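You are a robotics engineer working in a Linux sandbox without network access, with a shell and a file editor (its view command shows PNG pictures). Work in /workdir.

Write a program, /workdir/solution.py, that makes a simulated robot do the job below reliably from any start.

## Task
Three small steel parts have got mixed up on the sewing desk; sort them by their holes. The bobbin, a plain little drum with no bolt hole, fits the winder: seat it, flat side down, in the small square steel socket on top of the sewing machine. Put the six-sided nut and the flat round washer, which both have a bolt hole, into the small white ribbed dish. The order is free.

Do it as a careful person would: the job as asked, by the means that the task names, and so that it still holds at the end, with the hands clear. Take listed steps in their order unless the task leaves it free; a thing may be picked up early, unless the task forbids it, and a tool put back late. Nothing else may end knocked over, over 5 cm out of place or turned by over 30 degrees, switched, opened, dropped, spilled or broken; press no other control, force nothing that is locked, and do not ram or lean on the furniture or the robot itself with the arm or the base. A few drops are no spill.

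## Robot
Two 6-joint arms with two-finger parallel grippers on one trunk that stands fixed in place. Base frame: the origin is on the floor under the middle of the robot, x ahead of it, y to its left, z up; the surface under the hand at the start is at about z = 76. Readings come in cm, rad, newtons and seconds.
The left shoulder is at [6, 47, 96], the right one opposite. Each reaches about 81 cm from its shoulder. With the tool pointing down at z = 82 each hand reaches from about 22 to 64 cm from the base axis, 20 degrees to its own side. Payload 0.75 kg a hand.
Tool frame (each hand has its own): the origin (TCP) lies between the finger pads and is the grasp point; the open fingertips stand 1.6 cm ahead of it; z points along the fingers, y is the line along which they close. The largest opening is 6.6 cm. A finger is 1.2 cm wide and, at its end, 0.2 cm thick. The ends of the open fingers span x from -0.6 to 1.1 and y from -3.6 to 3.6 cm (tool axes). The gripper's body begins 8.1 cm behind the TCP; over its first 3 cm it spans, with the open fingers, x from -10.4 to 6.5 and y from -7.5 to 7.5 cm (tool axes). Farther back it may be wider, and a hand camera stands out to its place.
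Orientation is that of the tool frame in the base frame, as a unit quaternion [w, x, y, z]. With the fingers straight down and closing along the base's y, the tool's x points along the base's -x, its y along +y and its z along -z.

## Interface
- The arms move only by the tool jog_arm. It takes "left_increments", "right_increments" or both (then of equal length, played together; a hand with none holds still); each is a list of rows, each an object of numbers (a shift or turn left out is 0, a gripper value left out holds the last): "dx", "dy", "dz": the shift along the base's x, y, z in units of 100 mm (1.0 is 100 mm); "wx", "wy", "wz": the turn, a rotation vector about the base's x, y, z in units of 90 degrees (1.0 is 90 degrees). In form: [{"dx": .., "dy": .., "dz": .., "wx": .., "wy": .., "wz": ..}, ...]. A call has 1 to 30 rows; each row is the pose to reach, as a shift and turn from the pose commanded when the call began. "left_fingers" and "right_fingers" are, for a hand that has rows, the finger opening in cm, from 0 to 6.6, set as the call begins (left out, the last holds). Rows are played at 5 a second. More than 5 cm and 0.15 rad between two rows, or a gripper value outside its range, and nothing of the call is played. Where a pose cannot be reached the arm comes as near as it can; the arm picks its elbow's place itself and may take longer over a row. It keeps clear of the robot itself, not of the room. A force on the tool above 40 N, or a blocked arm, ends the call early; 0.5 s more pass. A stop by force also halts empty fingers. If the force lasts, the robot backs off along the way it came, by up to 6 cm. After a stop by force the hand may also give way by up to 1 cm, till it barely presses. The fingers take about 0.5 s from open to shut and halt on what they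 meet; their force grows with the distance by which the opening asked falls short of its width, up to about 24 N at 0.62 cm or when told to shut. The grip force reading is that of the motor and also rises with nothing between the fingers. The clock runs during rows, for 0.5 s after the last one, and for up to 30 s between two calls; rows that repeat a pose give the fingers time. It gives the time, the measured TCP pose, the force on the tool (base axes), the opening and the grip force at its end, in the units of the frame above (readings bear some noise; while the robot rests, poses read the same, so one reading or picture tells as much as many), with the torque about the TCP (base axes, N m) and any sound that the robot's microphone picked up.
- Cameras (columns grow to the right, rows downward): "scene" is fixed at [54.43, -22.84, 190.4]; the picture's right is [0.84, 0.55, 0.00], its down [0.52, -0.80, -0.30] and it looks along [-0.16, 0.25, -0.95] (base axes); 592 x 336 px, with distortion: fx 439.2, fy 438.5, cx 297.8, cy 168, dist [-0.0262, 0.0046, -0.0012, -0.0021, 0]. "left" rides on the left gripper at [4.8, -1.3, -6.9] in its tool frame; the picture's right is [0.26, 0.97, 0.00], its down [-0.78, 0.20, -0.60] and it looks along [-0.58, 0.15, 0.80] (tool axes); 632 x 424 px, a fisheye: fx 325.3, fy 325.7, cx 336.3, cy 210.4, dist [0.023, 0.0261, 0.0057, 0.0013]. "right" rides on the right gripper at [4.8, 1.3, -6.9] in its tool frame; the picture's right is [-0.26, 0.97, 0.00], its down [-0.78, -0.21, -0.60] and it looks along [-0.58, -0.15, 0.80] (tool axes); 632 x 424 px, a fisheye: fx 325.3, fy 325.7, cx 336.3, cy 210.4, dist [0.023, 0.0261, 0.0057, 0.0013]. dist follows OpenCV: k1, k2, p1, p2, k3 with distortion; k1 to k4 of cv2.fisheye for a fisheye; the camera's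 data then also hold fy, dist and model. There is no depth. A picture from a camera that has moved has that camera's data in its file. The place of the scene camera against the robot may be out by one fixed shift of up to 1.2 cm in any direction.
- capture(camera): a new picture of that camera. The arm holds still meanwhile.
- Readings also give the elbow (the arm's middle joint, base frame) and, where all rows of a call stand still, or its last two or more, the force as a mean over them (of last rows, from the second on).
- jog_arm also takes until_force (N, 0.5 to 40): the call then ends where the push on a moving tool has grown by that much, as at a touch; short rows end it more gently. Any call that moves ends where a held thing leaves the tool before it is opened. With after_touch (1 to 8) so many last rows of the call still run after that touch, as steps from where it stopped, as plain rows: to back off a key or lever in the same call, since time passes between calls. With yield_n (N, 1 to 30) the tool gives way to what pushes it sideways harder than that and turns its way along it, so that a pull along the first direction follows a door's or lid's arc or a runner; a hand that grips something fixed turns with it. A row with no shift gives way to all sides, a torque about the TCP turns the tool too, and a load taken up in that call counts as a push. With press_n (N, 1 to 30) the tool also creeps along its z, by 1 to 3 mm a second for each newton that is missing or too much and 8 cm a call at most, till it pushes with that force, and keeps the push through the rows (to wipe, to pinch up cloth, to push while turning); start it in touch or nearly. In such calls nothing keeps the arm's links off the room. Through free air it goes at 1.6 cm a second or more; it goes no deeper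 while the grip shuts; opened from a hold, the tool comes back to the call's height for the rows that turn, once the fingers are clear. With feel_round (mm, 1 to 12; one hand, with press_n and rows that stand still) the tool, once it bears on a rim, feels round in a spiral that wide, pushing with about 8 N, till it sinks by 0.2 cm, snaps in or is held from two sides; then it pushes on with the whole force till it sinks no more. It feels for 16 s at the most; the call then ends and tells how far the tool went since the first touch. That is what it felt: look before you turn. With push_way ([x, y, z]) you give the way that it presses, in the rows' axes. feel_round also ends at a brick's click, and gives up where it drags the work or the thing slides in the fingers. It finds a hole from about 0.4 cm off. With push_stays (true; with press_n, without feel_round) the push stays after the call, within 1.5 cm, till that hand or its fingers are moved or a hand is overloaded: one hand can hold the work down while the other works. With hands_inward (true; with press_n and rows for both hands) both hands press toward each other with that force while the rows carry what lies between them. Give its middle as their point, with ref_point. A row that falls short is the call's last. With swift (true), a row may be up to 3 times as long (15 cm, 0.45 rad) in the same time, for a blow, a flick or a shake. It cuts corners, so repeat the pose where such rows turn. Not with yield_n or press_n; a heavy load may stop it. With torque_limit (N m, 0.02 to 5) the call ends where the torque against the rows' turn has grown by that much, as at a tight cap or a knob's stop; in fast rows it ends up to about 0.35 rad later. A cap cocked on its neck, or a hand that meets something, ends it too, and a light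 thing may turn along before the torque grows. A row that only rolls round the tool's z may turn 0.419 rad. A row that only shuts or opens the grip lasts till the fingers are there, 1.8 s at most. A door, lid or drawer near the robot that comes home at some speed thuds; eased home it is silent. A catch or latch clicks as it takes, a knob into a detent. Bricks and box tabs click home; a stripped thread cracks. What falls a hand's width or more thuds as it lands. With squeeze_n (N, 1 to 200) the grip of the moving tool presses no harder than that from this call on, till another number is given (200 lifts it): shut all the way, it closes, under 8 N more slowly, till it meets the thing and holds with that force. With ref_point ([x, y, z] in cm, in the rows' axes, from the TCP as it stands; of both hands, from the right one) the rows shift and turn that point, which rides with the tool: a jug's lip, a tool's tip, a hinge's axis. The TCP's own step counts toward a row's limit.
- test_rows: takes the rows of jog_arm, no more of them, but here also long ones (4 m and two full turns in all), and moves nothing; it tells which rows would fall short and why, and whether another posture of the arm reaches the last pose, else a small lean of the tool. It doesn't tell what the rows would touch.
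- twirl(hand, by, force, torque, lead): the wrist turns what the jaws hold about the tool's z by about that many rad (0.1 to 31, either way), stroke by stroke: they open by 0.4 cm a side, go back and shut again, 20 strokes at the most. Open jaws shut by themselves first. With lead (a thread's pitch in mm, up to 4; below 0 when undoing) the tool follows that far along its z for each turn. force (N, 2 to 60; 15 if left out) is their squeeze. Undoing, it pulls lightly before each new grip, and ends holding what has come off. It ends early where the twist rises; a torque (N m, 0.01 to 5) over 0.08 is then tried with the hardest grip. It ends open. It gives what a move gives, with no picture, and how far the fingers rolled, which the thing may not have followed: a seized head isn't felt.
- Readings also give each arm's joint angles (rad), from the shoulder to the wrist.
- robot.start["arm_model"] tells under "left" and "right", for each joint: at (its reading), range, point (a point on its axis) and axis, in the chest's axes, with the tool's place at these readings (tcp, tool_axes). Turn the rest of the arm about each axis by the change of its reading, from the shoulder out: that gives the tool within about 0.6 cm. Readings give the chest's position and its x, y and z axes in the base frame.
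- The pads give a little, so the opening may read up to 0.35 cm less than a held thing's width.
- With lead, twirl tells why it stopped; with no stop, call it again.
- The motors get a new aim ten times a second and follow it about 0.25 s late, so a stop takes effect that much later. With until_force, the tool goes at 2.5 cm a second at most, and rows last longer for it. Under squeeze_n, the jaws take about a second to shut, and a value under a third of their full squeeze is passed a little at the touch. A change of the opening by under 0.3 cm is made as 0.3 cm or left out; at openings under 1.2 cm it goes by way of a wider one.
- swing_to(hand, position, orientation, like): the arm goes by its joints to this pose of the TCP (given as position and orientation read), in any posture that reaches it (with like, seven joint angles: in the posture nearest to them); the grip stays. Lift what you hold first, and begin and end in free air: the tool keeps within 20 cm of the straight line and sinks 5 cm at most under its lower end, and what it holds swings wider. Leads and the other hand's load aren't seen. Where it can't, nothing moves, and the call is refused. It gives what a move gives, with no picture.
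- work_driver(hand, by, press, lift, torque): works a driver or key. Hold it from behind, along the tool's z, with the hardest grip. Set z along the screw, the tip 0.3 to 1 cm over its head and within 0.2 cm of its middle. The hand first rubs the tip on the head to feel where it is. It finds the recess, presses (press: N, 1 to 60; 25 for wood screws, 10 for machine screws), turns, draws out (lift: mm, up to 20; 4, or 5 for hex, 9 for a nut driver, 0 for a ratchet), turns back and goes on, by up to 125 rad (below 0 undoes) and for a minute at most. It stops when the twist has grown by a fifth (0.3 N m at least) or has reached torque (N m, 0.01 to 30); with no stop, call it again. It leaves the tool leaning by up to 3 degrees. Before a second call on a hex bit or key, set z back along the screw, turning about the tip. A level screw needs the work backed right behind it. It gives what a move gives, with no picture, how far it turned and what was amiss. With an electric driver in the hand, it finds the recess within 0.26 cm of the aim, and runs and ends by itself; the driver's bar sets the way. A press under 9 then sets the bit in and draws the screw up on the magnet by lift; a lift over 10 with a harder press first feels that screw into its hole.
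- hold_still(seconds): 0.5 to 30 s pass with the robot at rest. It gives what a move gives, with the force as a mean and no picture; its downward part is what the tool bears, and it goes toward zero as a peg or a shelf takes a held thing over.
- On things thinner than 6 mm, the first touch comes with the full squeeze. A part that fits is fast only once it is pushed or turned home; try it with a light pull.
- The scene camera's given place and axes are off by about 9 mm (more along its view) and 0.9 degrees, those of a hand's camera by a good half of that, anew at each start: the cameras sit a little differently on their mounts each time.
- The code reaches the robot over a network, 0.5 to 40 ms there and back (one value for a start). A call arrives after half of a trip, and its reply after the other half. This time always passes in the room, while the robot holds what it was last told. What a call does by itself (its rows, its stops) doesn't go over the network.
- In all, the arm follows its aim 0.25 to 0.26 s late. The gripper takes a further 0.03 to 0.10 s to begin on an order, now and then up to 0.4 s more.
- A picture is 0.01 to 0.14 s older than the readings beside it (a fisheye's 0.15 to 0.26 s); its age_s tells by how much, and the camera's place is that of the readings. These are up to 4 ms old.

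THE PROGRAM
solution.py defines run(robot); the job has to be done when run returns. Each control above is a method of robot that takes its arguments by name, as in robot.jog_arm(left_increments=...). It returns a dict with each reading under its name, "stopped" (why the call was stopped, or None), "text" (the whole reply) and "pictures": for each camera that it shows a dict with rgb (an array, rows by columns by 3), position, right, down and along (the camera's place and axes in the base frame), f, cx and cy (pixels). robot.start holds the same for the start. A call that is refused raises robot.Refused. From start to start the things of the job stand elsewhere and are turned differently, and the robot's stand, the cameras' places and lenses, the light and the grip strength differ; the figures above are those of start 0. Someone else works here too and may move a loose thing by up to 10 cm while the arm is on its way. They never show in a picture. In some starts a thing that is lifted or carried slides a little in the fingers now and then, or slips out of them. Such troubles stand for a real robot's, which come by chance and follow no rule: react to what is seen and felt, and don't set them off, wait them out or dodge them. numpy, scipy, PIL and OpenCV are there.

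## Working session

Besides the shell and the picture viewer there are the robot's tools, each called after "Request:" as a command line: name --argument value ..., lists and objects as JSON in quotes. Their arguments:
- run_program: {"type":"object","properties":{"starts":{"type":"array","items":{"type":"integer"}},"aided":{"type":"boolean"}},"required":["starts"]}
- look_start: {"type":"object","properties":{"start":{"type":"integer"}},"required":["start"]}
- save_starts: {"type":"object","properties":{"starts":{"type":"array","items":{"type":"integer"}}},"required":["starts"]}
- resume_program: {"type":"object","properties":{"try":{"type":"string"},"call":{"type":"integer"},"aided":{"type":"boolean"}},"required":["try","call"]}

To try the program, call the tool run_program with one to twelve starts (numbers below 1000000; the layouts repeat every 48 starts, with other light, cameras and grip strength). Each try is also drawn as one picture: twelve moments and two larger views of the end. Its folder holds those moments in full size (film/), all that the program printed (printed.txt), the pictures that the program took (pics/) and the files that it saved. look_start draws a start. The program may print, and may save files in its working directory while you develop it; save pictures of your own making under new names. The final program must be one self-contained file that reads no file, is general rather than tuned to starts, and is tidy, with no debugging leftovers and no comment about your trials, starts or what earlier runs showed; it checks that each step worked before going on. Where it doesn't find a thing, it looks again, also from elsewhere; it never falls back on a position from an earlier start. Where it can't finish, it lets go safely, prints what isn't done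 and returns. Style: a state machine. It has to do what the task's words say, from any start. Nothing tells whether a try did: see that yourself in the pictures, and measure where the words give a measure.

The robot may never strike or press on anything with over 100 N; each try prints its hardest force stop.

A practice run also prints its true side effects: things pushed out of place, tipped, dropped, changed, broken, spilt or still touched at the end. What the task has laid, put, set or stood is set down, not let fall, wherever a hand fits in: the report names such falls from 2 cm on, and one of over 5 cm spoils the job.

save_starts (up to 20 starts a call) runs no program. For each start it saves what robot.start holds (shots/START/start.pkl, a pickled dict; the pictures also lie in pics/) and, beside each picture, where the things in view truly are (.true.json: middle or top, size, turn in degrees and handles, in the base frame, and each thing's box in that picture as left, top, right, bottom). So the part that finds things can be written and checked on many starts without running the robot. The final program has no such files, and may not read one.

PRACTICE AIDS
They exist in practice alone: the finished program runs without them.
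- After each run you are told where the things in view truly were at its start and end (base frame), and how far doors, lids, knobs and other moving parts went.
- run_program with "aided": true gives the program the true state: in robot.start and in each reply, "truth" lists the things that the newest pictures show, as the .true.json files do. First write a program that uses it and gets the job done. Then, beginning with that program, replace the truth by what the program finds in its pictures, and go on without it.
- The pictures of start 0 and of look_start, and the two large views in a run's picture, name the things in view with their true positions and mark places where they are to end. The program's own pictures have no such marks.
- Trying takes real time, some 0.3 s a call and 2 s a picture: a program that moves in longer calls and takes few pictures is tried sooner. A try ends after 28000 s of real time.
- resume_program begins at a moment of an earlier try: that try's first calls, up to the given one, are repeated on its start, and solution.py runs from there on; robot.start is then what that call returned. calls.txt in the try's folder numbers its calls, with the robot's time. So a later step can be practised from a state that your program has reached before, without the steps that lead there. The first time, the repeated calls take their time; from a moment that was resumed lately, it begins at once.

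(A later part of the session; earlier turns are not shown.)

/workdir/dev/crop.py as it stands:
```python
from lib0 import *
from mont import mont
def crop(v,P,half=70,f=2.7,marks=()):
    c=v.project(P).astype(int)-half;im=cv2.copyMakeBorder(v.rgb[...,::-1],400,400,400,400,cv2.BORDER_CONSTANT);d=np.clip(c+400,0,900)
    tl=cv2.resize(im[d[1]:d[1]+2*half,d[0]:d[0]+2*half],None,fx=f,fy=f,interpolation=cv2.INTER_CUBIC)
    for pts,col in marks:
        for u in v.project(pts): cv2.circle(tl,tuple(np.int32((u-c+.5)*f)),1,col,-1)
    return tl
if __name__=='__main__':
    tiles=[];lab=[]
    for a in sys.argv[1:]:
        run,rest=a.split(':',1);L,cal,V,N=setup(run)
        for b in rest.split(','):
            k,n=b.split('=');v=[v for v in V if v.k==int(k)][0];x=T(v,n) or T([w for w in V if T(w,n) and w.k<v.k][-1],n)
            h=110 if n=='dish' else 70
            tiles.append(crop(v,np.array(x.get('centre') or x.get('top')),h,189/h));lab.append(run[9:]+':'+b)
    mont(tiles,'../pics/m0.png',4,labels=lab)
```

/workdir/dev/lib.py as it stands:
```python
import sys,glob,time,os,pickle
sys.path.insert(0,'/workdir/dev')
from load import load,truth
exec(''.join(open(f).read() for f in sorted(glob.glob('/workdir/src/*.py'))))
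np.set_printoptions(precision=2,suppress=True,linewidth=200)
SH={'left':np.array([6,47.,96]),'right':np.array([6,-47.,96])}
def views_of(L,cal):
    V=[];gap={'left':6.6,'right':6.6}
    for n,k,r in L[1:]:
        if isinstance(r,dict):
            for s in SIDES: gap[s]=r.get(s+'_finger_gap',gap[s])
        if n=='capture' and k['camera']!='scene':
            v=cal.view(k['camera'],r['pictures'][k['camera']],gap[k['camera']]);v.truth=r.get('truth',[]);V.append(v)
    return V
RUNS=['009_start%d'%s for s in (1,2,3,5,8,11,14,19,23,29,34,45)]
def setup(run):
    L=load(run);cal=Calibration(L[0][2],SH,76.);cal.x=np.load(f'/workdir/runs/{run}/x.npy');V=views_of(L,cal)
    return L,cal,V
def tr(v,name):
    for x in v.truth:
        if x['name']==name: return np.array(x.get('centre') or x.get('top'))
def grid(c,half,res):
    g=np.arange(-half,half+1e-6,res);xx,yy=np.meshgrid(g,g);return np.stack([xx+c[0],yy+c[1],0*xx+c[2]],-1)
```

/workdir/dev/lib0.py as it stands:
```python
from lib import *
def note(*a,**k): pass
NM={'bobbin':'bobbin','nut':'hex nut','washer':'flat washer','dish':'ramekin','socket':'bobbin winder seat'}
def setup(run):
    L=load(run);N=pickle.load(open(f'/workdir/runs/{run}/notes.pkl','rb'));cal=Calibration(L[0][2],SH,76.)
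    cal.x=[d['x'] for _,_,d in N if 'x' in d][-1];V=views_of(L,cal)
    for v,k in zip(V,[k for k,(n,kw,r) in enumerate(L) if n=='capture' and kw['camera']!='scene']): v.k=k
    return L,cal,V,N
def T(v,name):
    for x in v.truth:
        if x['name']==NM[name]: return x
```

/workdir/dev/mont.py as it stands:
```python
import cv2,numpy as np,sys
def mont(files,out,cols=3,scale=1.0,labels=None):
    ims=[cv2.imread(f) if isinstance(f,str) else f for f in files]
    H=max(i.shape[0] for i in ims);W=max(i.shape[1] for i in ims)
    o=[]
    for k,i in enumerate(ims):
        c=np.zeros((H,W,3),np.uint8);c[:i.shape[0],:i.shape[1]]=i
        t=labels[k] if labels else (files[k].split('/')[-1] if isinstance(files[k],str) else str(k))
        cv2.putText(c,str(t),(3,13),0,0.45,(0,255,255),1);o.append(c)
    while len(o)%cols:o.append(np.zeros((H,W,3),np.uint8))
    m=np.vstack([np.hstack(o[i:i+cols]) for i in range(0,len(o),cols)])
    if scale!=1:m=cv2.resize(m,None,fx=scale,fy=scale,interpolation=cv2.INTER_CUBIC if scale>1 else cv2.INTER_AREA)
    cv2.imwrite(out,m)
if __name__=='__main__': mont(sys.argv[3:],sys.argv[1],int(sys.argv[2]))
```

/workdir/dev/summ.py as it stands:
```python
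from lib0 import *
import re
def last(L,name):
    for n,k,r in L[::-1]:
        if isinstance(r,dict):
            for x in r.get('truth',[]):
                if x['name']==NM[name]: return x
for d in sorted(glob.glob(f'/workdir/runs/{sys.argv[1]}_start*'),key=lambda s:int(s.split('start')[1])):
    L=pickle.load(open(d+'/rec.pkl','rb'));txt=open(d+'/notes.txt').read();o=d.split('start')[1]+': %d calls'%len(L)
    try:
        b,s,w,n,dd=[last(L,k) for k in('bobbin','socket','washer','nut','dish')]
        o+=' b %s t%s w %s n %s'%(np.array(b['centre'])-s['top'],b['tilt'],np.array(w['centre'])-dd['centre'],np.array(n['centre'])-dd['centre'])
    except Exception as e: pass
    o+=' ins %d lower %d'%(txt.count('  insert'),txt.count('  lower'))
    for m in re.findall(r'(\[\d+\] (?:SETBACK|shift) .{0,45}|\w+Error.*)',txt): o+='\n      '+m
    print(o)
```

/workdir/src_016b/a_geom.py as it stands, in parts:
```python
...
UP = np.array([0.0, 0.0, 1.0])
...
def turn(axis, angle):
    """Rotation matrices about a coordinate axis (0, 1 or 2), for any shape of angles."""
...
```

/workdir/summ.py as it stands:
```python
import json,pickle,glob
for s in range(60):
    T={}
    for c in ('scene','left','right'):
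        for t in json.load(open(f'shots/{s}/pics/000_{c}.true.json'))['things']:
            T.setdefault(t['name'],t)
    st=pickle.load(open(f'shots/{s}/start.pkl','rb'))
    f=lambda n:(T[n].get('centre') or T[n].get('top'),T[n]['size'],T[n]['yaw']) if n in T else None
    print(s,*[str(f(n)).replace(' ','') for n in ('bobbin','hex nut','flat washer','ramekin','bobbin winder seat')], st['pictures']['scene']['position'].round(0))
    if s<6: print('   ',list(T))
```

Request:
run_program --starts '[23,88,4,6,9,10,12,13]' --aided true

```text
start 23: the program ran to its end; ended at 455 s after 249 calls; force stops 0; side effects: none; picture: runs/017_start23/film.png
truly, at the start (base frame, cm): bobbin middle [32.8, 17.1, 76.6], turned 138.0 degrees; bobbin winder seat top [47.2, 13.0, 102.0], turned -90.0 degrees; hex nut middle [31.0, 5.1, 76.4], turned -115.0 degrees; ramekin middle [48.1, -0.9, 78.3], turned -66.0 degrees; flat washer middle [36.0, -13.9, 76.1], turned -2.0 degrees; sewing machine run button middle [43.8, 38.0, 93.0], slid to -0.0 (shut 0.0, open 0.3); thread spool middle [33.0, 55.0, 78.2], turned -90.0 degrees; sewing machine middle [49.0, 25.0, 91.5], turned -90.0 degrees; battery charger middle [47.0, -40.0, 77.7], turned -90.0 degrees; flat battery middle [33.0, -29.0, 76.7], turned -90.0 degrees; sewing machine stitch dial middle [42.0, 12.5, 92.0], turned to 0.0 degrees (shut 0.0, open 180.0); blunt pencil middle [35.5, -66.5, 76.4], turned -86.0 degrees; sewing machine winder lever middle [50.9, 9.5, 102.7], slid to 0.0 (shut 0.0, open 1.2); flat battery middle [33.0, -25.0, 76.7], turned -82.0 degrees
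truly, at the end (base frame, cm): bobbin middle [47.2, 12.6, 103.0], turned 33.0 degrees; bobbin winder seat top [47.2, 13.0, 102.0], turned -90.0 degrees; hex nut middle [47.9, 0.6, 77.4], turned -123.0 degrees; ramekin middle [47.7, -1.3, 78.3], turned -66.0 degrees; flat washer middle [48.0, -0.3, 76.9], turned -77.0 degrees; sewing machine run button middle [43.9, 38.0, 93.0], slid to -0.0 (shut 0.0, open 0.3); thread spool middle [33.0, 55.0, 78.2], turned -90.0 degrees; sewing machine middle [49.0, 25.0, 91.5], turned -90.0 degrees; flat battery middle [33.0, -29.0, 76.7], turned -90.0 degrees; battery charger middle [47.0, -40.0, 77.7], turned -90.0 degrees; sewing machine stitch dial middle [42.0, 12.5, 92.0], turned to 0.0 degrees (shut 0.0, open 180.0)
truly, parts that move: sewing machine run button slides from 0 (shut) to 3 (open) mm: -0 at the start, -0 to -0 on the way, -0 at the end; sewing machine stitch dial turns from 0 (shut) to 180 (open) degrees: 0 at the start, 0 to 0 on the way, 0 at the end; sewing machine winder lever slides from 0 (shut) to 12 (open) mm: 0 at the start, 0 to 0 on the way, 0 at the end; sewing machine handwheel turns from 0 (shut) to 360 (open) degrees: 0 at the start, 0 to 0 on the way, -0 at the end; sewing machine power switch slides from 0 (shut) to 12 (open) mm: -0 at the start, -0 to -0 on the way, -0 at the end

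start 88: the program ran to its end; ended at 555 s after 242 calls; force stops 0; side effects: none; picture: runs/017_start88/film.png
truly, at the start (base frame, cm): bobbin middle [36.1, -32.5, 76.6], turned 43.0 degrees; bobbin winder seat top [49.6, -31.2, 102.0], turned -135.0 degrees; hex nut middle [39.3, -27.6, 76.4], turned -91.0 degrees; ramekin middle [29.8, -48.9, 78.3], turned -94.0 degrees; flat washer middle [28.4, -36.8, 76.1], turned -27.0 degrees; rubber stamp middle [38.2, -56.6, 79.4], turned -135.0 degrees; battery charger middle [12.0, -68.6, 77.7], turned -135.0 degrees; sewing machine handwheel middle [45.8, -37.6, 96.0], turned to 0.0 degrees (shut 0.0, open 360.0); ink pad middle [36.8, -69.3, 76.6], turned -135.0 degrees; sewing machine stitch dial middle [45.6, -27.9, 92.0], turned to 0.0 degrees (shut 0.0, open 180.0); sewing machine power switch middle [43.3, -27.7, 79.2], slid to -0.0 (shut 0.0, open 1.2); sewing machine winder lever middle [49.8, -36.3, 102.7], slid to 0.0 (shut 0.0, open 1.2); craft chest right top drawer middle [36.9, 76.5, 86.6], slid to 0.0 (shut 0.0, open 21.8); craft chest right sixth drawer middle [36.9, 76.5, 74.3], slid to 0.0 (shut 0.0, open 21.8); battery charger cord middle [31.9, -81.3, 77.8]; sewing machine middle [59.4, -24.0, 91.5], turned -135.0 degrees
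truly, at the end (base frame, cm): bobbin middle [49.5, -31.3, 102.6], turned 147.0 degrees; bobbin winder seat top [49.6, -31.2, 102.0], turned -135.0 degrees; hex nut middle [34.0, -44.2, 77.3], turned 80.0 degrees; ramekin middle [34.4, -44.7, 78.3], turned -94.0 degrees; flat washer middle [35.0, -46.0, 76.9], turned 54.0 degrees; sewing machine winder lever middle [49.8, -36.3, 102.7], slid to 0.0 (shut 0.0, open 1.2); sewing machine handwheel middle [45.8, -37.6, 96.0], turned to -0.0 degrees (shut 0.0, open 360.0); sewing machine stitch dial middle [45.6, -27.9, 92.0], turned to 0.0 degrees (shut 0.0, open 180.0); rubber stamp middle [38.2, -56.6, 79.4], turned -135.0 degrees; craft chest right top drawer middle [36.9, 76.5, 86.6], slid to 0.0 (shut 0.0, open 21.8); sewing machine power switch middle [43.3, -27.7, 79.2], slid to -0.0 (shut 0.0, open 1.2); sewing machine middle [59.4, -24.0, 91.5], turned -135.0 degrees
truly, parts that move: sewing machine handwheel turns from 0 (shut) to 360 (open) degrees: 0 at the start, 0 to 0 on the way, -0 at the end; sewing machine stitch dial turns from 0 (shut) to 180 (open) degrees: 0 at the start, 0 to 0 on the way, 0 at the end; sewing machine power switch slides from 0 (shut) to 12 (open) mm: -0 at the start, -0 to -0 on the way, -0 at the end; sewing machine winder lever slides from 0 (shut) to 12 (open) mm: 0 at the start, 0 to 0 on the way, 0 at the end; craft chest right top drawer slides from 0 (shut) to 218 (open) mm: 0 at the start, 0 to 0 on the way, 0 at the end; craft chest right sixth drawer slides from 0 (shut) to 218 (open) mm: 0 at the start, 0 to 0 on the way, 0 at the end; sewing machine run button slides from 0 (shut) to 3 (open) mm: -0 at the start, -0 to -0 on the way, -0 at the end
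Not done: the washer is not in the dish.

start 4: the program ran to its end; ended at 274 s after 136 calls; force stops 0; side effects: none; picture: runs/017_start4/film.png
truly, at the start (base frame, cm): bobbin middle [30.8, 3.6, 76.6], turned -137.0 degrees; bobbin winder seat top [47.2, 13.0, 102.0], turned -90.0 degrees; hex nut middle [36.0, -2.5, 76.4], turned 62.0 degrees; ramekin middle [43.2, -13.9, 78.3], turned 148.0 degrees; flat washer middle [28.9, -17.4, 76.1], turned 137.0 degrees; sewing machine run button middle [43.8, 38.0, 93.0], slid to -0.0 (shut 0.0, open 0.3); thread spool middle [33.0, 55.0, 78.2], turned -90.0 degrees; sewing machine middle [49.0, 25.0, 91.5], turned -90.0 degrees; battery charger middle [47.0, -40.0, 77.7], turned -90.0 degrees; flat battery middle [33.0, -29.0, 76.7], turned -90.0 degrees; sewing machine stitch dial middle [42.0, 12.5, 92.0], turned to 0.0 degrees (shut 0.0, open 180.0); blunt pencil middle [35.5, -66.5, 76.4], turned -86.0 degrees; sewing machine winder lever middle [50.9, 9.5, 102.7], slid to 0.0 (shut 0.0, open 1.2)
truly, at the end (base frame, cm): bobbin middle [47.1, 13.0, 102.6], turned -106.0 degrees; bobbin winder seat top [47.2, 13.0, 102.0], turned -90.0 degrees; hex nut middle [43.4, -14.8, 77.3], turned 44.0 degrees; ramekin middle [43.2, -13.9, 78.3], turned 148.0 degrees; flat washer middle [43.0, -12.7, 76.9], turned 75.0 degrees; sewing machine run button middle [43.9, 38.0, 93.0], slid to -0.0 (shut 0.0, open 0.3); thread spool middle [33.0, 55.0, 78.2], turned -90.0 degrees; sewing machine middle [49.0, 25.0, 91.5], turned -90.0 degrees; battery charger middle [47.0, -40.0, 77.7], turned -90.0 degrees; sewing machine stitch dial middle [42.0, 12.5, 92.0], turned to 0.0 degrees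 (shut 0.0, open 180.0); flat battery middle [33.0, -29.0, 76.7], turned -90.0 degrees
truly, parts that move: sewing machine run button slides from 0 (shut) to 3 (open) mm: -0 at the start, -0 to -0 on the way, -0 at the end; sewing machine stitch dial turns from 0 (shut) to 180 (open) degrees: 0 at the start, 0 to 0 on the way, 0 at the end; sewing machine winder lever slides from 0 (shut) to 12 (open) mm: 0 at the start, 0 to 0 on the way, 0 at the end; sewing machine handwheel turns from 0 (shut) to 360 (open) degrees: 0 at the start, 0 to 0 on the way, -0 at the end; sewing machine power switch slides from 0 (shut) to 12 (open) mm: -0 at the start, -0 to -0 on the way, -0 at the end

start 6: the program ran to its end; ended at 292 s after 137 calls; force stops 0; side effects: none; picture: runs/017_start6/film.png
truly, at the start (base frame, cm): bobbin middle [26.5, -7.1, 76.6], turned -32.0 degrees; bobbin winder seat top [52.2, 8.0, 102.0], turned -90.0 degrees; hex nut middle [41.0, -13.2, 76.4], turned 138.0 degrees; ramekin middle [52.9, -12.5, 78.3], turned -68.0 degrees; flat washer middle [35.1, -16.3, 76.1], turned 2.0 degrees; sewing machine run button middle [48.9, 33.0, 93.0], slid to -0.0 (shut 0.0, open 0.3); thread spool middle [38.0, 50.0, 78.2], turned -90.0 degrees; sewing machine winder lever middle [55.9, 4.5, 102.7], slid to 0.0 (shut 0.0, open 1.2); sewing machine handwheel middle [54.0, 0.8, 96.0], turned to 0.0 degrees (shut 0.0, open 360.0); sewing machine stitch dial middle [47.0, 7.5, 92.0], turned to 0.0 degrees (shut 0.0, open 180.0)
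truly, at the end (base frame, cm): bobbin middle [52.2, 8.0, 102.6], turned 18.0 degrees; bobbin winder seat top [52.2, 8.0, 102.0], turned -90.0 degrees; hex nut middle [54.4, -13.2, 77.4], turned -164.0 degrees; ramekin middle [52.8, -12.5, 78.3], turned -67.0 degrees; flat washer middle [53.3, -11.7, 76.9], turned -54.0 degrees; sewing machine run button middle [48.9, 33.0, 93.0], slid to -0.0 (shut 0.0, open 0.3); thread spool middle [38.0, 50.0, 78.2], turned -90.0 degrees; flat battery middle [38.0, -34.0, 76.7], turned -90.0 degrees; flat battery middle [38.0, -30.0, 76.7], turned -82.0 degrees
truly, parts that move: sewing machine run button slides from 0 (shut) to 3 (open) mm: -0 at the start, -0 to -0 on the way, -0 at the end; sewing machine winder lever slides from 0 (shut) to 12 (open) mm: 0 at the start, 0 to 0 on the way, 0 at the end; sewing machine handwheel turns from 0 (shut) to 360 (open) degrees: 0 at the start, 0 to 0 on the way, 0 at the end; sewing machine stitch dial turns from 0 (shut) to 180 (open) degrees: 0 at the start, 0 to 0 on the way, 0 at the end; sewing machine power switch slides from 0 (shut) to 12 (open) mm: -0 at the start, -0 to -0 on the way, -0 at the end

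start 9: the program ran to its end; ended at 302 s after 145 calls; force stops 0; side effects: none; picture: runs/017_start9/film.png
truly, at the start (base frame, cm): bobbin middle [43.5, -5.0, 76.6], turned -111.0 degrees; bobbin winder seat top [52.2, 8.0, 102.0], turned -90.0 degrees; hex nut middle [26.9, -8.6, 76.4], turned 78.0 degrees; ramekin middle [52.5, -12.0, 78.3], turned -145.0 degrees; flat washer middle [36.7, -21.1, 76.1], turned -28.0 degrees; sewing machine run button middle [48.8, 33.0, 93.0], slid to -0.0 (shut 0.0, open 0.3); thread spool middle [38.0, 50.0, 78.2], turned -90.0 degrees; sewing machine winder lever middle [55.9, 4.5, 102.7], slid to 0.0 (shut 0.0, open 1.2); sewing machine handwheel middle [54.0, 0.8, 96.0], turned to 0.0 degrees (shut 0.0, open 360.0); sewing machine stitch dial middle [47.0, 7.5, 92.0], turned to 0.0 degrees (shut 0.0, open 180.0)
truly, at the end (base frame, cm): bobbin middle [52.3, 7.9, 102.6], turned -148.0 degrees; bobbin winder seat top [52.2, 8.0, 102.0], turned -90.0 degrees; hex nut middle [54.1, -12.9, 77.3], turned -173.0 degrees; ramekin middle [52.5, -12.0, 78.3], turned -145.0 degrees; flat washer middle [53.0, -11.1, 76.9], turned -78.0 degrees; sewing machine run button middle [48.9, 33.0, 93.0], slid to -0.0 (shut 0.0, open 0.3); flat battery middle [38.0, -34.0, 76.7], turned -90.0 degrees; flat battery middle [38.0, -30.0, 76.7], turned -82.0 degrees
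truly, parts that move: sewing machine run button slides from 0 (shut) to 3 (open) mm: -0 at the start, -0 to -0 on the way, -0 at the end; sewing machine winder lever slides from 0 (shut) to 12 (open) mm: 0 at the start, 0 to 0 on the way, 0 at the end; sewing machine handwheel turns from 0 (shut) to 360 (open) degrees: 0 at the start, 0 to 0 on the way, -0 at the end; sewing machine stitch dial turns from 0 (shut) to 180 (open) degrees: 0 at the start, 0 to 0 on the way, 0 at the end; sewing machine power switch slides from 0 (shut) to 12 (open) mm: -0 at the start, -0 to -0 on the way, -0 at the end

start 10: the program ran to its end; ended at 306 s after 139 calls; force stops 0; side effects: none; picture: runs/017_start10/film.png
truly, at the start (base frame, cm): bobbin middle [30.6, 15.1, 76.6], turned 77.0 degrees; bobbin winder seat top [52.2, 8.0, 102.0], turned -90.0 degrees; hex nut middle [35.1, -1.9, 76.4], turned 139.0 degrees; ramekin middle [51.1, -10.8, 78.3], turned -59.0 degrees; flat washer middle [42.6, -0.4, 76.1], turned -12.0 degrees; thread spool middle [38.0, 50.0, 78.2], turned -90.0 degrees; flat battery middle [38.0, -34.0, 76.7], turned -90.0 degrees; flat battery middle [38.0, -30.0, 76.7], turned -82.0 degrees; battery charger middle [52.0, -45.0, 77.7], turned -90.0 degrees
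truly, at the end (base frame, cm): bobbin middle [52.2, 7.9, 102.6], turned 127.0 degrees; bobbin winder seat top [52.2, 8.0, 102.0], turned -90.0 degrees; hex nut middle [51.7, -10.6, 77.2], turned 120.0 degrees; ramekin middle [51.1, -10.8, 78.3], turned -59.0 degrees; flat washer middle [54.8, 0.3, 76.1], turned -159.0 degrees; sewing machine run button middle [48.9, 33.0, 93.0], slid to -0.0 (shut 0.0, open 0.3); thread spool middle [38.0, 50.0, 78.2], turned -90.0 degrees; flat battery middle [38.0, -34.0, 76.7], turned -90.0 degrees; flat battery middle [38.0, -30.0, 76.7], turned -82.0 degrees
truly, parts that move: sewing machine stitch dial turns from 0 (shut) to 180 (open) degrees: 0 at the start, 0 to 0 on the way, 0 at the end; sewing machine run button slides from 0 (shut) to 3 (open) mm: -0 at the start, -0 to -0 on the way, -0 at the end; sewing machine winder lever slides from 0 (shut) to 12 (open) mm: 0 at the start, 0 to 0 on the way, 0 at the end; sewing machine handwheel turns from 0 (shut) to 360 (open) degrees: 0 at the start, 0 to 0 on the way, 0 at the end; sewing machine power switch slides from 0 (shut) to 12 (open) mm: -0 at the start, -0 to -0 on the way, -0 at the end
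Not done: the washer is not in the dish.

start 12: the program ran to its end; ended at 291 s after 132 calls; force stops 0; side effects: none; picture: runs/017_start12/film.png
truly, at the start (base frame, cm): bobbin middle [40.0, 12.4, 76.6], turned -70.0 degrees; bobbin winder seat top [52.2, 8.0, 102.0], turned -90.0 degrees; hex nut middle [38.3, 4.8, 76.4], turned 97.0 degrees; ramekin middle [40.6, -10.5, 78.3], turned -108.0 degrees; flat washer middle [35.3, 0.3, 76.1], turned 140.0 degrees; sewing machine run button middle [48.8, 33.0, 93.0], slid to -0.0 (shut 0.0, open 0.3); thread spool middle [38.0, 50.0, 78.2], turned -90.0 degrees; flat battery middle [38.0, -34.0, 76.7], turned -90.0 degrees; flat battery middle [38.0, -30.0, 76.7], turned -82.0 degrees; battery charger middle [52.0, -45.0, 77.7], turned -90.0 degrees
truly, at the end (base frame, cm): bobbin middle [52.2, 7.9, 102.6], turned 166.0 degrees; bobbin winder seat top [52.2, 8.0, 102.0], turned -90.0 degrees; hex nut middle [40.3, -9.7, 77.3], turned 127.0 degrees; ramekin middle [40.6, -10.5, 78.3], turned -108.0 degrees; flat washer middle [40.8, -11.8, 76.9], turned 167.0 degrees; sewing machine run button middle [48.9, 33.0, 93.0], slid to -0.0 (shut 0.0, open 0.3); thread spool middle [38.0, 50.0, 78.2], turned -90.0 degrees; flat battery middle [38.0, -34.0, 76.7], turned -90.0 degrees; flat battery middle [38.0, -30.0, 76.7], turned -82.0 degrees
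truly, parts that move: sewing machine run button slides from 0 (shut) to 3 (open) mm: -0 at the start, -0 to -0 on the way, -0 at the end; sewing machine stitch dial turns from 0 (shut) to 180 (open) degrees: 0 at the start, 0 to 0 on the way, 0 at the end; sewing machine winder lever slides from 0 (shut) to 12 (open) mm: 0 at the start, 0 to 0 on the way, 0 at the end; sewing machine handwheel turns from 0 (shut) to 360 (open) degrees: 0 at the start, 0 to 0 on the way, -0 at the end; sewing machine power switch slides from 0 (shut) to 12 (open) mm: -0 at the start, -0 to -0 on the way, -0 at the end

start 13: the program ran to its end; ended at 588 s after 261 calls; force stops 0; side effects: none; picture: runs/017_start13/film.png
truly, at the start (base frame, cm): bobbin middle [33.9, 13.3, 76.6], turned -39.0 degrees; bobbin winder seat top [57.2, 8.0, 102.0], turned -90.0 degrees; hex nut middle [33.1, 1.1, 76.4], turned -168.0 degrees; ramekin middle [53.9, -16.7, 78.3], turned -59.0 degrees; flat washer middle [43.1, -11.0, 76.1], turned 133.0 degrees; thread spool middle [43.0, 50.0, 78.2], turned -90.0 degrees; sewing machine winder lever middle [60.9, 4.5, 102.7], slid to 0.0 (shut 0.0, open 1.2); sewing machine handwheel middle [59.0, 0.8, 96.0], turned to 0.0 degrees (shut 0.0, open 360.0); sewing machine stitch dial middle [52.0, 7.5, 92.0], turned to 0.0 degrees (shut 0.0, open 180.0)
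truly, at the end (base frame, cm): bobbin middle [57.2, 8.1, 102.6], turned 15.0 degrees; bobbin winder seat top [57.2, 8.0, 102.0], turned -90.0 degrees; hex nut middle [58.3, -21.9, 77.4], turned 143.0 degrees; ramekin middle [57.6, -22.3, 78.3], turned -58.0 degrees; flat washer middle [58.8, -22.6, 76.9], turned 100.0 degrees; flat battery middle [43.0, -34.0, 76.7], turned -90.0 degrees
truly, parts that move: sewing machine winder lever slides from 0 (shut) to 12 (open) mm: 0 at the start, 0 to 0 on the way, 0 at the end; sewing machine handwheel turns from 0 (shut) to 360 (open) degrees: 0 at the start, 0 to 0 on the way, -0 at the end; sewing machine stitch dial turns from 0 (shut) to 180 (open) degrees: 0 at the start, 0 to 0 on the way, 0 at the end; sewing machine run button slides from 0 (shut) to 3 (open) mm: -0 at the start, -0 to -0 on the way, -0 at the end; sewing machine power switch slides from 0 (shut) to 12 (open) mm: -0 at the start, -0 to -0 on the way, -0 at the end
Not done: the washer is not in the dish.
```

```bash
cd /workdir/dev && python summ.py 017; sed -n '/== inspect/,$p' ../runs/017_start23/notes.txt | grep -v watch | cut -c1-150 | head -120
```

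```text
4: 137 calls b [-0.1  0.   0.6] t0 w [-0.2  1.2 -1.4] n [ 0.2 -0.9 -1. ] ins 7 lower 12
      [93] SETBACK the bobbin is not where it was
6: 138 calls b [0.  0.  0.6] t0 w [ 0.5  0.8 -1.4] n [ 1.6 -0.7 -0.9] ins 9 lower 11
9: 146 calls b [ 0.1 -0.1  0.6] t0 w [ 0.5  0.9 -1.4] n [ 1.6 -0.9 -1. ] ins 11 lower 11
10: 140 calls b [ 0.  -0.1  0.6] t0 w [ 3.7 11.1 -2.2] n [ 0.6  0.2 -1.1] ins 7 lower 14
      [55] SETBACK the right arm was stopped (stopped in row 15 
12: 133 calls b [ 0.  -0.1  0.6] t0 w [ 0.2 -1.3 -1.4] n [-0.3  0.8 -1. ] ins 4 lower 15
13: 262 calls b [0.  0.1 0.6] t0 w [ 1.2 -0.3 -1.4] n [ 0.7  0.4 -0.9] ins 10 lower 13
      [53] SETBACK the dish is not where it was
23: 250 calls b [ 0.  -0.4  1. ] t25 w [ 0.3  1.  -1.4] n [ 0.2  1.9 -0.9] ins 36 lower 17
      [96] SETBACK the bobbin is not where it was
88: 243 calls b [-0.1 -0.1  0.6] t0 w [ 0.6 -1.3 -1.4] n [-0.4  0.5 -1. ] ins 7 lower 9
      [50] SETBACK the dish is not where it was
[82] == inspect
[89] socket [-0.14  0.04 -0.12  0.  ] 1.31
[89] == approach
[91] refit bobbin [-0.06 -0.17  0.    0.  ] 0.99
[94] refit bobbin [ 0.02  0.02 -0.   -0.  ] 0.99
[96] refit bobbin [-0.13  0.04  0.    0.  ] 0.00
[96] SETBACK the bobbin is not where it was
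[96] == recover
[97] == choose
[97] == search
[99] == choose
[99] bobbin to socket [4.89  inf]
[99] == approach
[101] refit bobbin [-0.12  0.    0.    0.  ] 0.99
[104] refit bobbin [ 0.04 -0.05  0.   -0.  ] 0.99
[106] refit bobbin [-0.03 -0.02  0.    0.  ] 0.99
[106] == grasp
[108]   lower 0.50 [0.09 0.   0.83] 0.00 F6
[109]   lower 0.50 [0.08 0.01 0.34] 0.00 F5
[110]   lower 0.34 [ 0.1  -0.    0.03] 0.03 F6
[110] down [ 0.1  -0.    0.03] lean -25
[112] gap 1.94 [ 0.12 -0.11  0.05]
[112] == carry
[114] == seat
[117]   insert [ 0.03 -0.41  2.01] [ 0.05 -0.13] 0.00 0 F18
[119]   insert [ 0.23 -0.56  1.96] [ 0.04 -0.12] 0.00 0 F10
[121]   insert [ 0.13 -0.49  1.39] [ 0.05 -0.13] 0.00 0 F14
[123]   insert [ 0.07 -0.56  0.69] [ 0. -0.] 0.00 0 F21
[125]   insert [ 0.06 -0.23  0.45] [ 0.07 -0.2 ] 0.00 0 F24
[127]   insert [ 0.08 -0.26  0.37] [ 0.05 -0.13] 0.33 0 F26
[129]   insert [ 0.04 -0.16  0.29] [ 0.07 -0.19] 0.62 1 F26
[131]   insert [ 0.   -0.18  0.28] [ 0.02 -0.06] 0.62 2 F22
[135] == check_socket
[142] on machine [ 0.06 -0.06  0.  ] 0.74
[142] seated [ 0.2  -0.31  0.27] [0.   0.29 0.96] 0.40
[148]   lower 0.50 [-0.03 -0.09  0.71] 0.00 F8
[149]   lower 0.50 [-0.04 -0.05  0.05] 0.00 F12
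[149] down [-0.04 -0.05  0.05] lean -25
[151] gap 1.9 [-0.01 -0.1   0.01]
[153] == carry
[154] == seat
[157]   insert [ 0.11 -0.29  1.84] [ 0.05 -0.13] 0.00 0 F23
[159]   insert [ 0.21 -0.58  1.8 ] [ 0.04 -0.13] 0.00 0 F5
[161]   insert [ 0.23 -0.62  1.7 ] [ 0.04 -0.13] 0.00 0 F2
[163]   insert [ 0.01 -0.4   1.19] [ 0.03 -0.07] 0.00 0 F16
[165]   insert [-0.06 -0.34  0.94] [ 0.03 -0.08] 0.00 0 F16
[167]   insert [-0.1  -0.23  0.58] [ 0.06 -0.15] 0.00 0 F21
[169]   insert [-0.03 -0.11  0.58] [ 0.06 -0.15] 0.00 0 F11
[171]   insert [-0.03 -0.11  0.58] [ 0.06 -0.15] 0.00 0 F3
[173]   insert [-0.03 -0.11  0.58] [ 0.06 -0.15] 0.00 0 F13
[175]   insert [-0.03 -0.11  0.58] [ 0.06 -0.15] 0.00 0 F14
[177]   insert [ 0.08 -0.16  0.85] [ 0.05 -0.14] 0.26 0 F19
[179]   insert [ 0.06 -0.22  0.88] [ 0.03 -0.08] 0.69 1 F12
[181]   insert [ 0.16 -0.26  0.91] [ 0.03 -0.07] 0.73 2 F10
[183]   insert [ 0.12 -0.2   0.52] [ 0.06 -0.14] 0.34 2 F18
[185]   insert [ 0.08 -0.24  0.38] [ 0.05 -0.14] 0.59 3 F23
[187]   insert [ 0.01 -0.19  0.41] [ 0.03 -0.07] 0.61 4 F24
[189]   insert [ 0.06 -0.23  0.43] [ 0.05 -0.13] 0.64 5 F22
[191]   insert [ 0.02 -0.21  0.36] [ 0.03 -0.07] 0.56 6 F20
[195] == check_socket
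[202] on machine [ 0.12 -0.18  0.  ] 0.65
[202] seated [ 0.02 -0.28  0.22] [0.2  0.2  0.96] 0.33
[208]   lower 0.50 [ 0.13 -0.09  1.02] 0.00 F8
[209]   lower 0.42 [ 0.06 -0.04  0.38] 0.00 F7
[210]   lower 0.38 [ 0.08 -0.06  0.15] 0.15 F17
[210] down [ 0.08 -0.06  0.15] lean -26
[212] gap 1.97 [-0.03 -0.16  0.11]
[214] == carry
[215] == seat
[218]   insert [ 0.2  -0.33  2.  ] [ 0.03 -0.06] 0.00 0 F25
[220]   insert [ 0.27 -0.54  2.05] [ 0.02 -0.06] 0.00 0 F11
[222]   insert [ 0.12 -0.4   1.11] [ 0.03 -0.07] 0.00 0 F9
[224]   insert [-0.03 -0.31  0.69] [ 0.03 -0.07] 0.00 0 F20
[226]   insert [-0.02 -0.27  0.44] [ 0.06 -0.14] 0.00 0 F22
[228]   insert [-0.05 -0.31  0.36] [ 0.03 -0.07] 0.33 0 F24
[230]   insert [-0.1 -0.2  0.2] [ 0.05 -0.13] 0.52 0 F24
[232]   insert [-0.1  -0.09  0.3 ] [ 0.03 -0.07] 0.80 1 F23
[234]   insert [-0.1 -0.1  0.3] [ 0.03 -0.07] 0.80 2 F22
[236]   insert [-0.11 -0.09  0.3 ] [ 0.03 -0.07] 0.80 3 F15
[240] == check_socket
[247] on machine [-0.18 -0.24  0.  ] 0.69
[247] seated [-0.15 -0.22 -0.06] [0. 0. 1.] 0.38
[247] == choose
[247] == finish
```

```bash
cd /workdir/runs && for s in 10 13 88; do echo "#### $s"; sed '/bobbin to/,$d' 017_start$s/notes.txt | grep -v "  lower" | cut -c1-130; done
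```

```text
#### 10
[0] == survey
[36] agreed 4070 votes 4.8 machine [ 53.5    8.   102.16   0.  ]
[36] found ['washer', 'dish', 'nut', 'bobbin']
[36] == choose
[36] washer to dish [  inf 10.56]
[36] == approach
[40] refit washer [ 0.04 -0.12 -0.   -0.  ] 0.99
[42] refit washer [ 0.01 -0.02 -0.    0.  ] 0.99
[42] == grasp
[51] down [ 0.08 -0.04 -0.1 ] lean -15
[53] gap 2.84 [-0.05  0.37 -0.08]
[53] == carry
[55] SETBACK the right arm was stopped (stopped in row 15 (right hand): the held thing left the tool; the commanded pose is now th
[55] == recover
[59] == check_dish
[61] refit dish [ 0.16 -0.23 -0.   -0.  ] 0.98
[61] in dish washer [-2.22  0.9   0.  ] 0.07
[64] refit dish [-0.26  0.02 -0.   -0.  ] 0.99
[64] in dish washer [-2.28 -0.6   0.  ] 0.09
[64] == choose
[64] washer to dish [inf inf]
[64] washer to desk [inf inf]
[64] == choose
[64] nut to dish [ inf 4.14]
[64] == approach
[67] refit nut [ 0.09  0.   -0.   -0.  ] 0.99
[69] refit nut [ 0.02  0.   -0.    0.01] 0.99
[69] == grasp
[73] down [-0.04 -0.12 -0.17] lean -5
[75] gap 1.75 [-0.02 -0.07 -0.17]
[75] == carry
[76] == deliver
[77] refit dish [ 0.15 -0.02 -0.    0.  ] 0.98
[78] at [0.27 0.06 0.08] lean -10
[82] == check_dish
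[84] refit dish [-0.04 -0.   -0.   -0.  ] 0.97
[84] in dish nut [0.6  0.18 0.  ] 0.60
[84] == choose
#### 13
[0] == survey
[36] agreed 7826 votes 5.0 machine [ 58.     7.   101.95   0.  ]
[36] found ['nut', 'bobbin', 'washer', 'dish']
[36] == choose
[36] washer to dish [ inf 6.86]
[36] == approach
[40] refit washer [-0.06 -0.1  -0.   -0.  ] 1.00
[42] refit washer [-0.01 -0.01 -0.    0.  ] 0.99
[42] == grasp
[49] down [0.08 0.08 0.06] lean -0
[51] gap 2.75 [0.03 0.32 0.06]
[51] == carry
[52] == deliver
[53] refit dish [ 0.41  0.23 -0.   -0.  ] -0.00
[53] SETBACK the dish is not where it was
[53] == recover
[53] == search
[63] == carry
[64] == deliver
[65] refit dish [ 0.05 -0.05 -0.    0.  ] 0.98
[66] at [0.25 0.07 0.31] lean -10
[70] == check_dish
[72] refit dish [ 0.02  0.03 -0.   -0.  ] 0.98
[72] in dish washer [ 1.2 -0.3  0. ] 0.31
[74] refit dish [-0.02  0.   -0.    0.  ] 0.98
[74] in dish washer [ 1.2 -0.3  0. ] 0.34
[77] refit dish [ 0.17  0.   -0.    0.  ] 0.98
[77] in dish washer [ 1.08 -0.3   0.  ] 0.31
[79] refit dish [-0.06 -0.   -0.   -0.  ] 0.98
[79] in dish washer [ 1.2 -0.3  0. ] 0.23
[79] == choose
[79] == search
[128] == choose
[128] == search
[177] == choose
[177] nut to dish [ inf 4.42]
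[177] == approach
[180] refit nut [-0.03  0.02  0.   -0.03] 0.99
[182] refit nut [-0.03  0.03  0.    0.  ] 0.99
[182] == grasp
[187] down [ 0.04  0.12 -0.04] lean 5
[189] gap 1.6 [-0.08  0.24  0.05]
[189] == carry
[190] == deliver
[191] refit dish [ 0.09  0.07 -0.   -0.  ] 0.98
[192] at [0.09 0.06 0.07] lean 10
[196] == check_dish
[198] refit dish [ 0.04 -0.11 -0.   -0.  ] 0.98
[198] in dish nut [0.72 0.36 0.  ] 0.77
[198] == choose
#### 88
[0] == survey
[36] agreed 6593 votes 4.9 machine [ 49.5  -32.   101.82  -0.81]
[36] found ['bobbin', 'nut', 'washer', 'dish']
[36] == choose
[36] washer to dish [inf 6.8]
[36] == approach
[39] refit washer [ 0.05  0.06 -0.    0.  ] 0.99
[41] refit washer [0.03 0.03 0.   0.  ] 0.98
[41] == grasp
[46] down [-0.08 -0.06  0.08] lean -5
[48] gap 2.69 [-0.09  0.1   0.07]
[48] == carry
[49] == deliver
[50] refit dish [ 0.67  0.45 -0.    0.  ] 0.00
[50] SETBACK the dish is not where it was
[50] == recover
[50] == search
[56] == carry
[57] == deliver
[58] refit dish [ 0.03  0.01  0.   -0.  ] 0.96
[59] at [ 0.02 -0.04 -0.05] lean -10
[63] == check_dish
[65] refit dish [-0.    0.01  0.    0.  ] 0.96
[65] in dish washer [ 0.6  -1.26  0.  ] 0.18
[67] refit dish [-0.01  0.01  0.    0.  ] 0.97
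[67] in dish washer [ 0.66 -1.26  0.  ] 0.22
[69] refit dish [-0.02 -0.04  0.    0.  ] 0.96
[69] in dish washer [ 0.6 -1.2  0. ] 0.21
[72] refit dish [ 0.09 -0.02  0.    0.  ] 0.97
[72] in dish washer [ 0.6  -1.32  0.  ] 0.44
[72] == choose
[72] nut to dish [ inf 7.51]
[72] == approach
[76] refit nut [-0.02  0.03  0.   -0.02] 0.99
[78] refit nut [ 0.02 -0.03  0.    0.  ] 0.99
[78] == grasp
[81] down [0.01 0.01 0.11] lean -25
[83] gap 1.6 [ 0.01 -0.02  0.1 ]
[83] == carry
[85] == deliver
[86] refit dish [0.06 0.04 0.   0.  ] 0.97
[87] at [ 0.14 -0.    0.02] lean -10
[91] == check_dish
[93] refit dish [-0.   -0.08  0.   -0.  ] 0.98
[93] in dish nut [-0.42  0.54  0.  ] 0.71
[93] in dish washer [-0.54  0.54  0.  ] 0.34
[96] refit dish [-0.11  0.1   0.    0.  ] 0.97
[96] in dish washer [-0.24  0.66  0.  ] 0.28
[98] refit dish [-0.04 -0.03  0.   -0.  ] 0.96
[98] in dish washer [-0.54  0.9   0.  ] 0.26
[101] refit dish [ 0.15 -0.06  0.   -0.  ] 0.97
[101] in dish washer [ 0.6  -1.26  0.  ] 0.39
[101] == choose
[101] == search
[147] == choose
[147] == search
[193] == choose
```

```bash
cd /workdir/dev && cat > ins.py <<'EOF'
from lib0 import *
from crop import crop
from mont import mont
import re
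# per watch: estimate against truth
show=len(sys.argv)>2
for d in sorted(glob.glob(f'/workdir/runs/{sys.argv[1]}*'),key=lambda s:int(s.split('start')[1])):
    run=d[14:];L,cal,V,N=setup(run);so=[x['socket'] for k,_,x in N if 'socket' in x]
    if not so: continue
    so=so[-1];Rm=turn(2,so[3]);S=np.array([T(v,'socket') for v in V if T(v,'socket')][-1]['top']);print(run);tl=[];lab=[]
    for v in V:
        txt=[t for k,t,_ in N if k==v.k and t and ('insert' in t or 'watch' in t or 'seated' in t)]
        if txt and T(v,'bobbin'):
            b=T(v,'bobbin');print('  %d true %s t%d'%(v.k,(np.array(b['centre'])-S-.6*UP)@Rm,b['tilt']),' '.join(txt))
            if show and int(sys.argv[2])<=v.k<=int(sys.argv[3]): tl.append(crop(v,so[:3]+(np.array(b['centre'])-S),90,1.6));lab.append(str(v.k))
    if show: mont(tl,'../pics/m0.png',5,labels=lab)
EOF
python ins.py 017_start23 110 142 | cut -c1-190
```

```text
017_start23
  115 true [-0.3  1.1  3.6] t1   watch c0.01 [-0.56  0.22  0.05] s0.51 [-0.11  0.06 -0.08]
  117 true [ 0.1 -0.5  2. ] t1   watch c0.14 [-0.07  0.15  0.03] s0.62 [-0.03  0.04  0.01]   insert [ 0.03 -0.41  2.01] [ 0.05 -0.13] 0.00 0 F18
  119 true [ 0.3 -0.7  2. ] t1   watch c0.17 [-0.02 -0.01  0.  ] s0.60 [ 0.04  0.03 -0.  ]   insert [ 0.23 -0.56  1.96] [ 0.04 -0.12] 0.00 0 F10
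  121 true [ 0.2 -0.6  1.4] t1   watch c0.12 [ 0.01  0.01 -0.  ] s0.64 [0. 0. 0.]   insert [ 0.13 -0.49  1.39] [ 0.05 -0.13] 0.00 0 F14
  123 true [ 0.1 -0.5  0.7] t1   watch c0.10 [-0.    0.04  0.01] s0.63 [ 0.01 -0.11 -0.01]   insert [ 0.07 -0.56  0.69] [ 0. -0.] 0.00 0 F21
  125 true [ 0.2 -0.5  0.5] t16   watch c0.17 [-0.   -0.04 -0.01] s0.69 [-0.07  0.19  0.01]   insert [ 0.06 -0.23  0.45] [ 0.07 -0.2 ] 0.00 0 F24
  127 true [ 0.1 -0.4  0.5] t20   watch c0.15 [-0.    0.06  0.01] s0.68 [ 0.03 -0.04 -0.01]   insert [ 0.08 -0.26  0.37] [ 0.05 -0.13] 0.33 0 F26
  129 true [ 0.1 -0.3  0.4] t24   watch c0.12 [-0.    0.02  0.  ] s0.63 [0. 0. 0.]   insert [ 0.04 -0.16  0.29] [ 0.07 -0.19] 0.62 1 F26
  131 true [ 0.1 -0.3  0.4] t24   watch c0.13 [0.01 0.06 0.01] s0.62 [-0.03  0.04  0.01]   insert [ 0.   -0.18  0.28] [ 0.02 -0.06] 0.62 2 F22
  142 true [ 0.2 -0.2  0.3] t22 seated [ 0.2  -0.31  0.27] [0.   0.29 0.96] 0.40
  155 true [-0.7  1.4  4. ] t25   watch c0.02 [-0.51  0.02  0.03] s0.47 [-0.3   0.53 -0.05]
  157 true [ 0.3 -0.6  2. ] t25   watch c0.14 [-0.1   0.13  0.04] s0.61 [-0.03  0.04  0.01]   insert [ 0.11 -0.29  1.84] [ 0.05 -0.13] 0.00 0 F23
  159 true [ 0.4 -0.9  2. ] t25   watch c0.09 [-0.    0.06  0.01] s0.60 [-0.03  0.04  0.01]   insert [ 0.21 -0.58  1.8 ] [ 0.04 -0.13] 0.00 0 F5
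  161 true [ 0.4 -0.9  1.9] t25   watch c0.13 [-0.    0.04  0.01] s0.60 [0. 0. 0.]   insert [ 0.23 -0.62  1.7 ] [ 0.04 -0.13] 0.00 0 F2
  163 true [ 0.2 -0.8  1.4] t25   watch c0.13 [ 0.03 -0.01 -0.01] s0.60 [0.02 0.07 0.  ]   insert [ 0.01 -0.4   1.19] [ 0.03 -0.07] 0.00 0 F16
  165 true [ 0.1 -0.7  1.1] t24   watch c0.12 [-0.   -0.03 -0.01] s0.61 [ 0.03 -0.04 -0.01]   insert [-0.06 -0.34  0.94] [ 0.03 -0.08] 0.00 0 F16
  167 true [ 0.1 -0.5  0.7] t24   watch c0.11 [-0.01  0.09  0.02] s0.60 [-0.04 -0.03  0.  ]   insert [-0.1  -0.23  0.58] [ 0.06 -0.15] 0.00 0 F21
  169 true [ 0.1 -0.4  0.7] t24   watch c0.10 [-0.02 -0.01  0.  ] s0.62 [0.02 0.07 0.  ]   insert [-0.03 -0.11  0.58] [ 0.06 -0.15] 0.00 0 F11
  171 true [ 0.1 -0.4  0.7] t24   watch c0.10 [0. 0. 0.] s0.62 [0. 0. 0.]   insert [-0.03 -0.11  0.58] [ 0.06 -0.15] 0.00 0 F3
  173 true [ 0.1 -0.4  0.7] t24   watch c0.09 [0. 0. 0.] s0.62 [0. 0. 0.]   insert [-0.03 -0.11  0.58] [ 0.06 -0.15] 0.00 0 F13
  175 true [ 0.1 -0.4  0.7] t24   watch c0.09 [0. 0. 0.] s0.61 [0. 0. 0.]   insert [-0.03 -0.11  0.58] [ 0.06 -0.15] 0.00 0 F14
  177 true [ 0.2 -0.5  1. ] t24   watch c0.12 [ 0.02 -0.07 -0.02] s0.62 [ 0.03 -0.04 -0.01]   insert [ 0.08 -0.16  0.85] [ 0.05 -0.14] 0.26 0 F19
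  179 true [ 0.3 -0.5  1. ] t24   watch c0.14 [-0.    0.02  0.01] s0.61 [-0.04 -0.03  0.  ]   insert [ 0.06 -0.22  0.88] [ 0.03 -0.08] 0.69 1 F12
  181 true [ 0.3 -0.6  1.1] t25   watch c0.12 [-0.02 -0.01  0.  ] s0.59 [0. 0. 0.]   insert [ 0.16 -0.26  0.91] [ 0.03 -0.07] 0.73 2 F10
  183 true [ 0.3 -0.5  0.7] t24   watch c0.16 [ 0.02  0.01 -0.  ] s0.59 [ 0.04  0.03 -0.  ]   insert [ 0.12 -0.2   0.52] [ 0.06 -0.14] 0.34 2 F18
  185 true [ 0.2 -0.5  0.6] t25   watch c0.10 [ 0.   -0.01 -0.  ] s0.59 [0. 0. 0.]   insert [ 0.08 -0.24  0.38] [ 0.05 -0.14] 0.59 3 F23
  187 true [ 0.2 -0.5  0.6] t25   watch c0.11 [ 0.   -0.01 -0.  ] s0.60 [-0.03  0.04  0.01]   insert [ 0.01 -0.19  0.41] [ 0.03 -0.07] 0.61 4 F24
  189 true [ 0.2 -0.5  0.6] t25   watch c0.11 [ 0.02  0.   -0.  ] s0.61 [-0.02 -0.07 -0.  ]   insert [ 0.06 -0.23  0.43] [ 0.05 -0.13] 0.64 5 F22
  191 true [ 0.2 -0.5  0.6] t25   watch c0.12 [ 0.   -0.01 -0.  ] s0.61 [0. 0. 0.]   insert [ 0.02 -0.21  0.36] [ 0.03 -0.07] 0.56 6 F20
  202 true [ 0.2 -0.4  0.4] t24 seated [ 0.02 -0.28  0.22] [0.2  0.2  0.96] 0.33
  216 true [-0.5  0.9  4.4] t28   watch c0.02 [-0.14 -0.23  0.01] s0.52 [-0.28  0.39  0.3 ]
  218 true [ 0.3 -0.7  2.1] t27   watch c0.11 [-0.05  0.17  0.04] s0.59 [ 0.1   0.12 -0.01]   insert [ 0.2  -0.33  2.  ] [ 0.03 -0.06] 0.00 0 F25
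  220 true [ 0.4 -0.9  2.2] t28   watch c0.10 [-0.02  0.05  0.02] s0.57 [-0.11 -0.01  0.02]   insert [ 0.27 -0.54  2.05] [ 0.02 -0.06] 0.00 0 F11
  222 true [ 0.3 -0.8  1.3] t27   watch c0.13 [-0.03 -0.06 -0.01] s0.64 [-0.01 -0.07 -0.  ]   insert [ 0.12 -0.4   1.11] [ 0.03 -0.07] 0.00 0 F9
  224 true [ 0.1 -0.7  0.8] t27   watch c0.10 [0.   0.09 0.02] s0.59 [0.02 0.07 0.  ]   insert [-0.03 -0.31  0.69] [ 0.03 -0.07] 0.00 0 F20
  226 true [ 0.1 -0.6  0.6] t26   watch c0.09 [ 0.02 -0.05 -0.01] s0.59 [ 0.09 -0.06 -0.02]   insert [-0.02 -0.27  0.44] [ 0.06 -0.14] 0.00 0 F22
  228 true [ 0.1 -0.6  0.5] t27   watch c0.10 [0.   0.04 0.01] s0.62 [0. 0. 0.]   insert [-0.05 -0.31  0.36] [ 0.03 -0.07] 0.33 0 F24
  230 true [ 0.  -0.5  0.5] t27   watch c0.11 [0.   0.01 0.  ] s0.61 [-0.03  0.04  0.01]   insert [-0.1 -0.2  0.2] [ 0.05 -0.13] 0.52 0 F24
  232 true [ 0.  -0.5  0.5] t27   watch c0.12 [ 0.01 -0.06 -0.02] s0.61 [-0.04 -0.03  0.  ]   insert [-0.1  -0.09  0.3 ] [ 0.03 -0.07] 0.80 1 F23
  234 true [ 0.  -0.5  0.5] t27   watch c0.13 [0.   0.01 0.  ] s0.61 [0. 0. 0.]   insert [-0.1 -0.1  0.3] [ 0.03 -0.07] 0.80 2 F22
  236 true [ 0.  -0.5  0.5] t27   watch c0.13 [ 0.01 -0.01 -0.  ] s0.61 [0. 0. 0.]   insert [-0.11 -0.09  0.3 ] [ 0.03 -0.07] 0.80 3 F15
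  247 true [ 0.  -0.4  0.4] t25 seated [-0.15 -0.22 -0.06] [0. 0. 1.] 0.38
```

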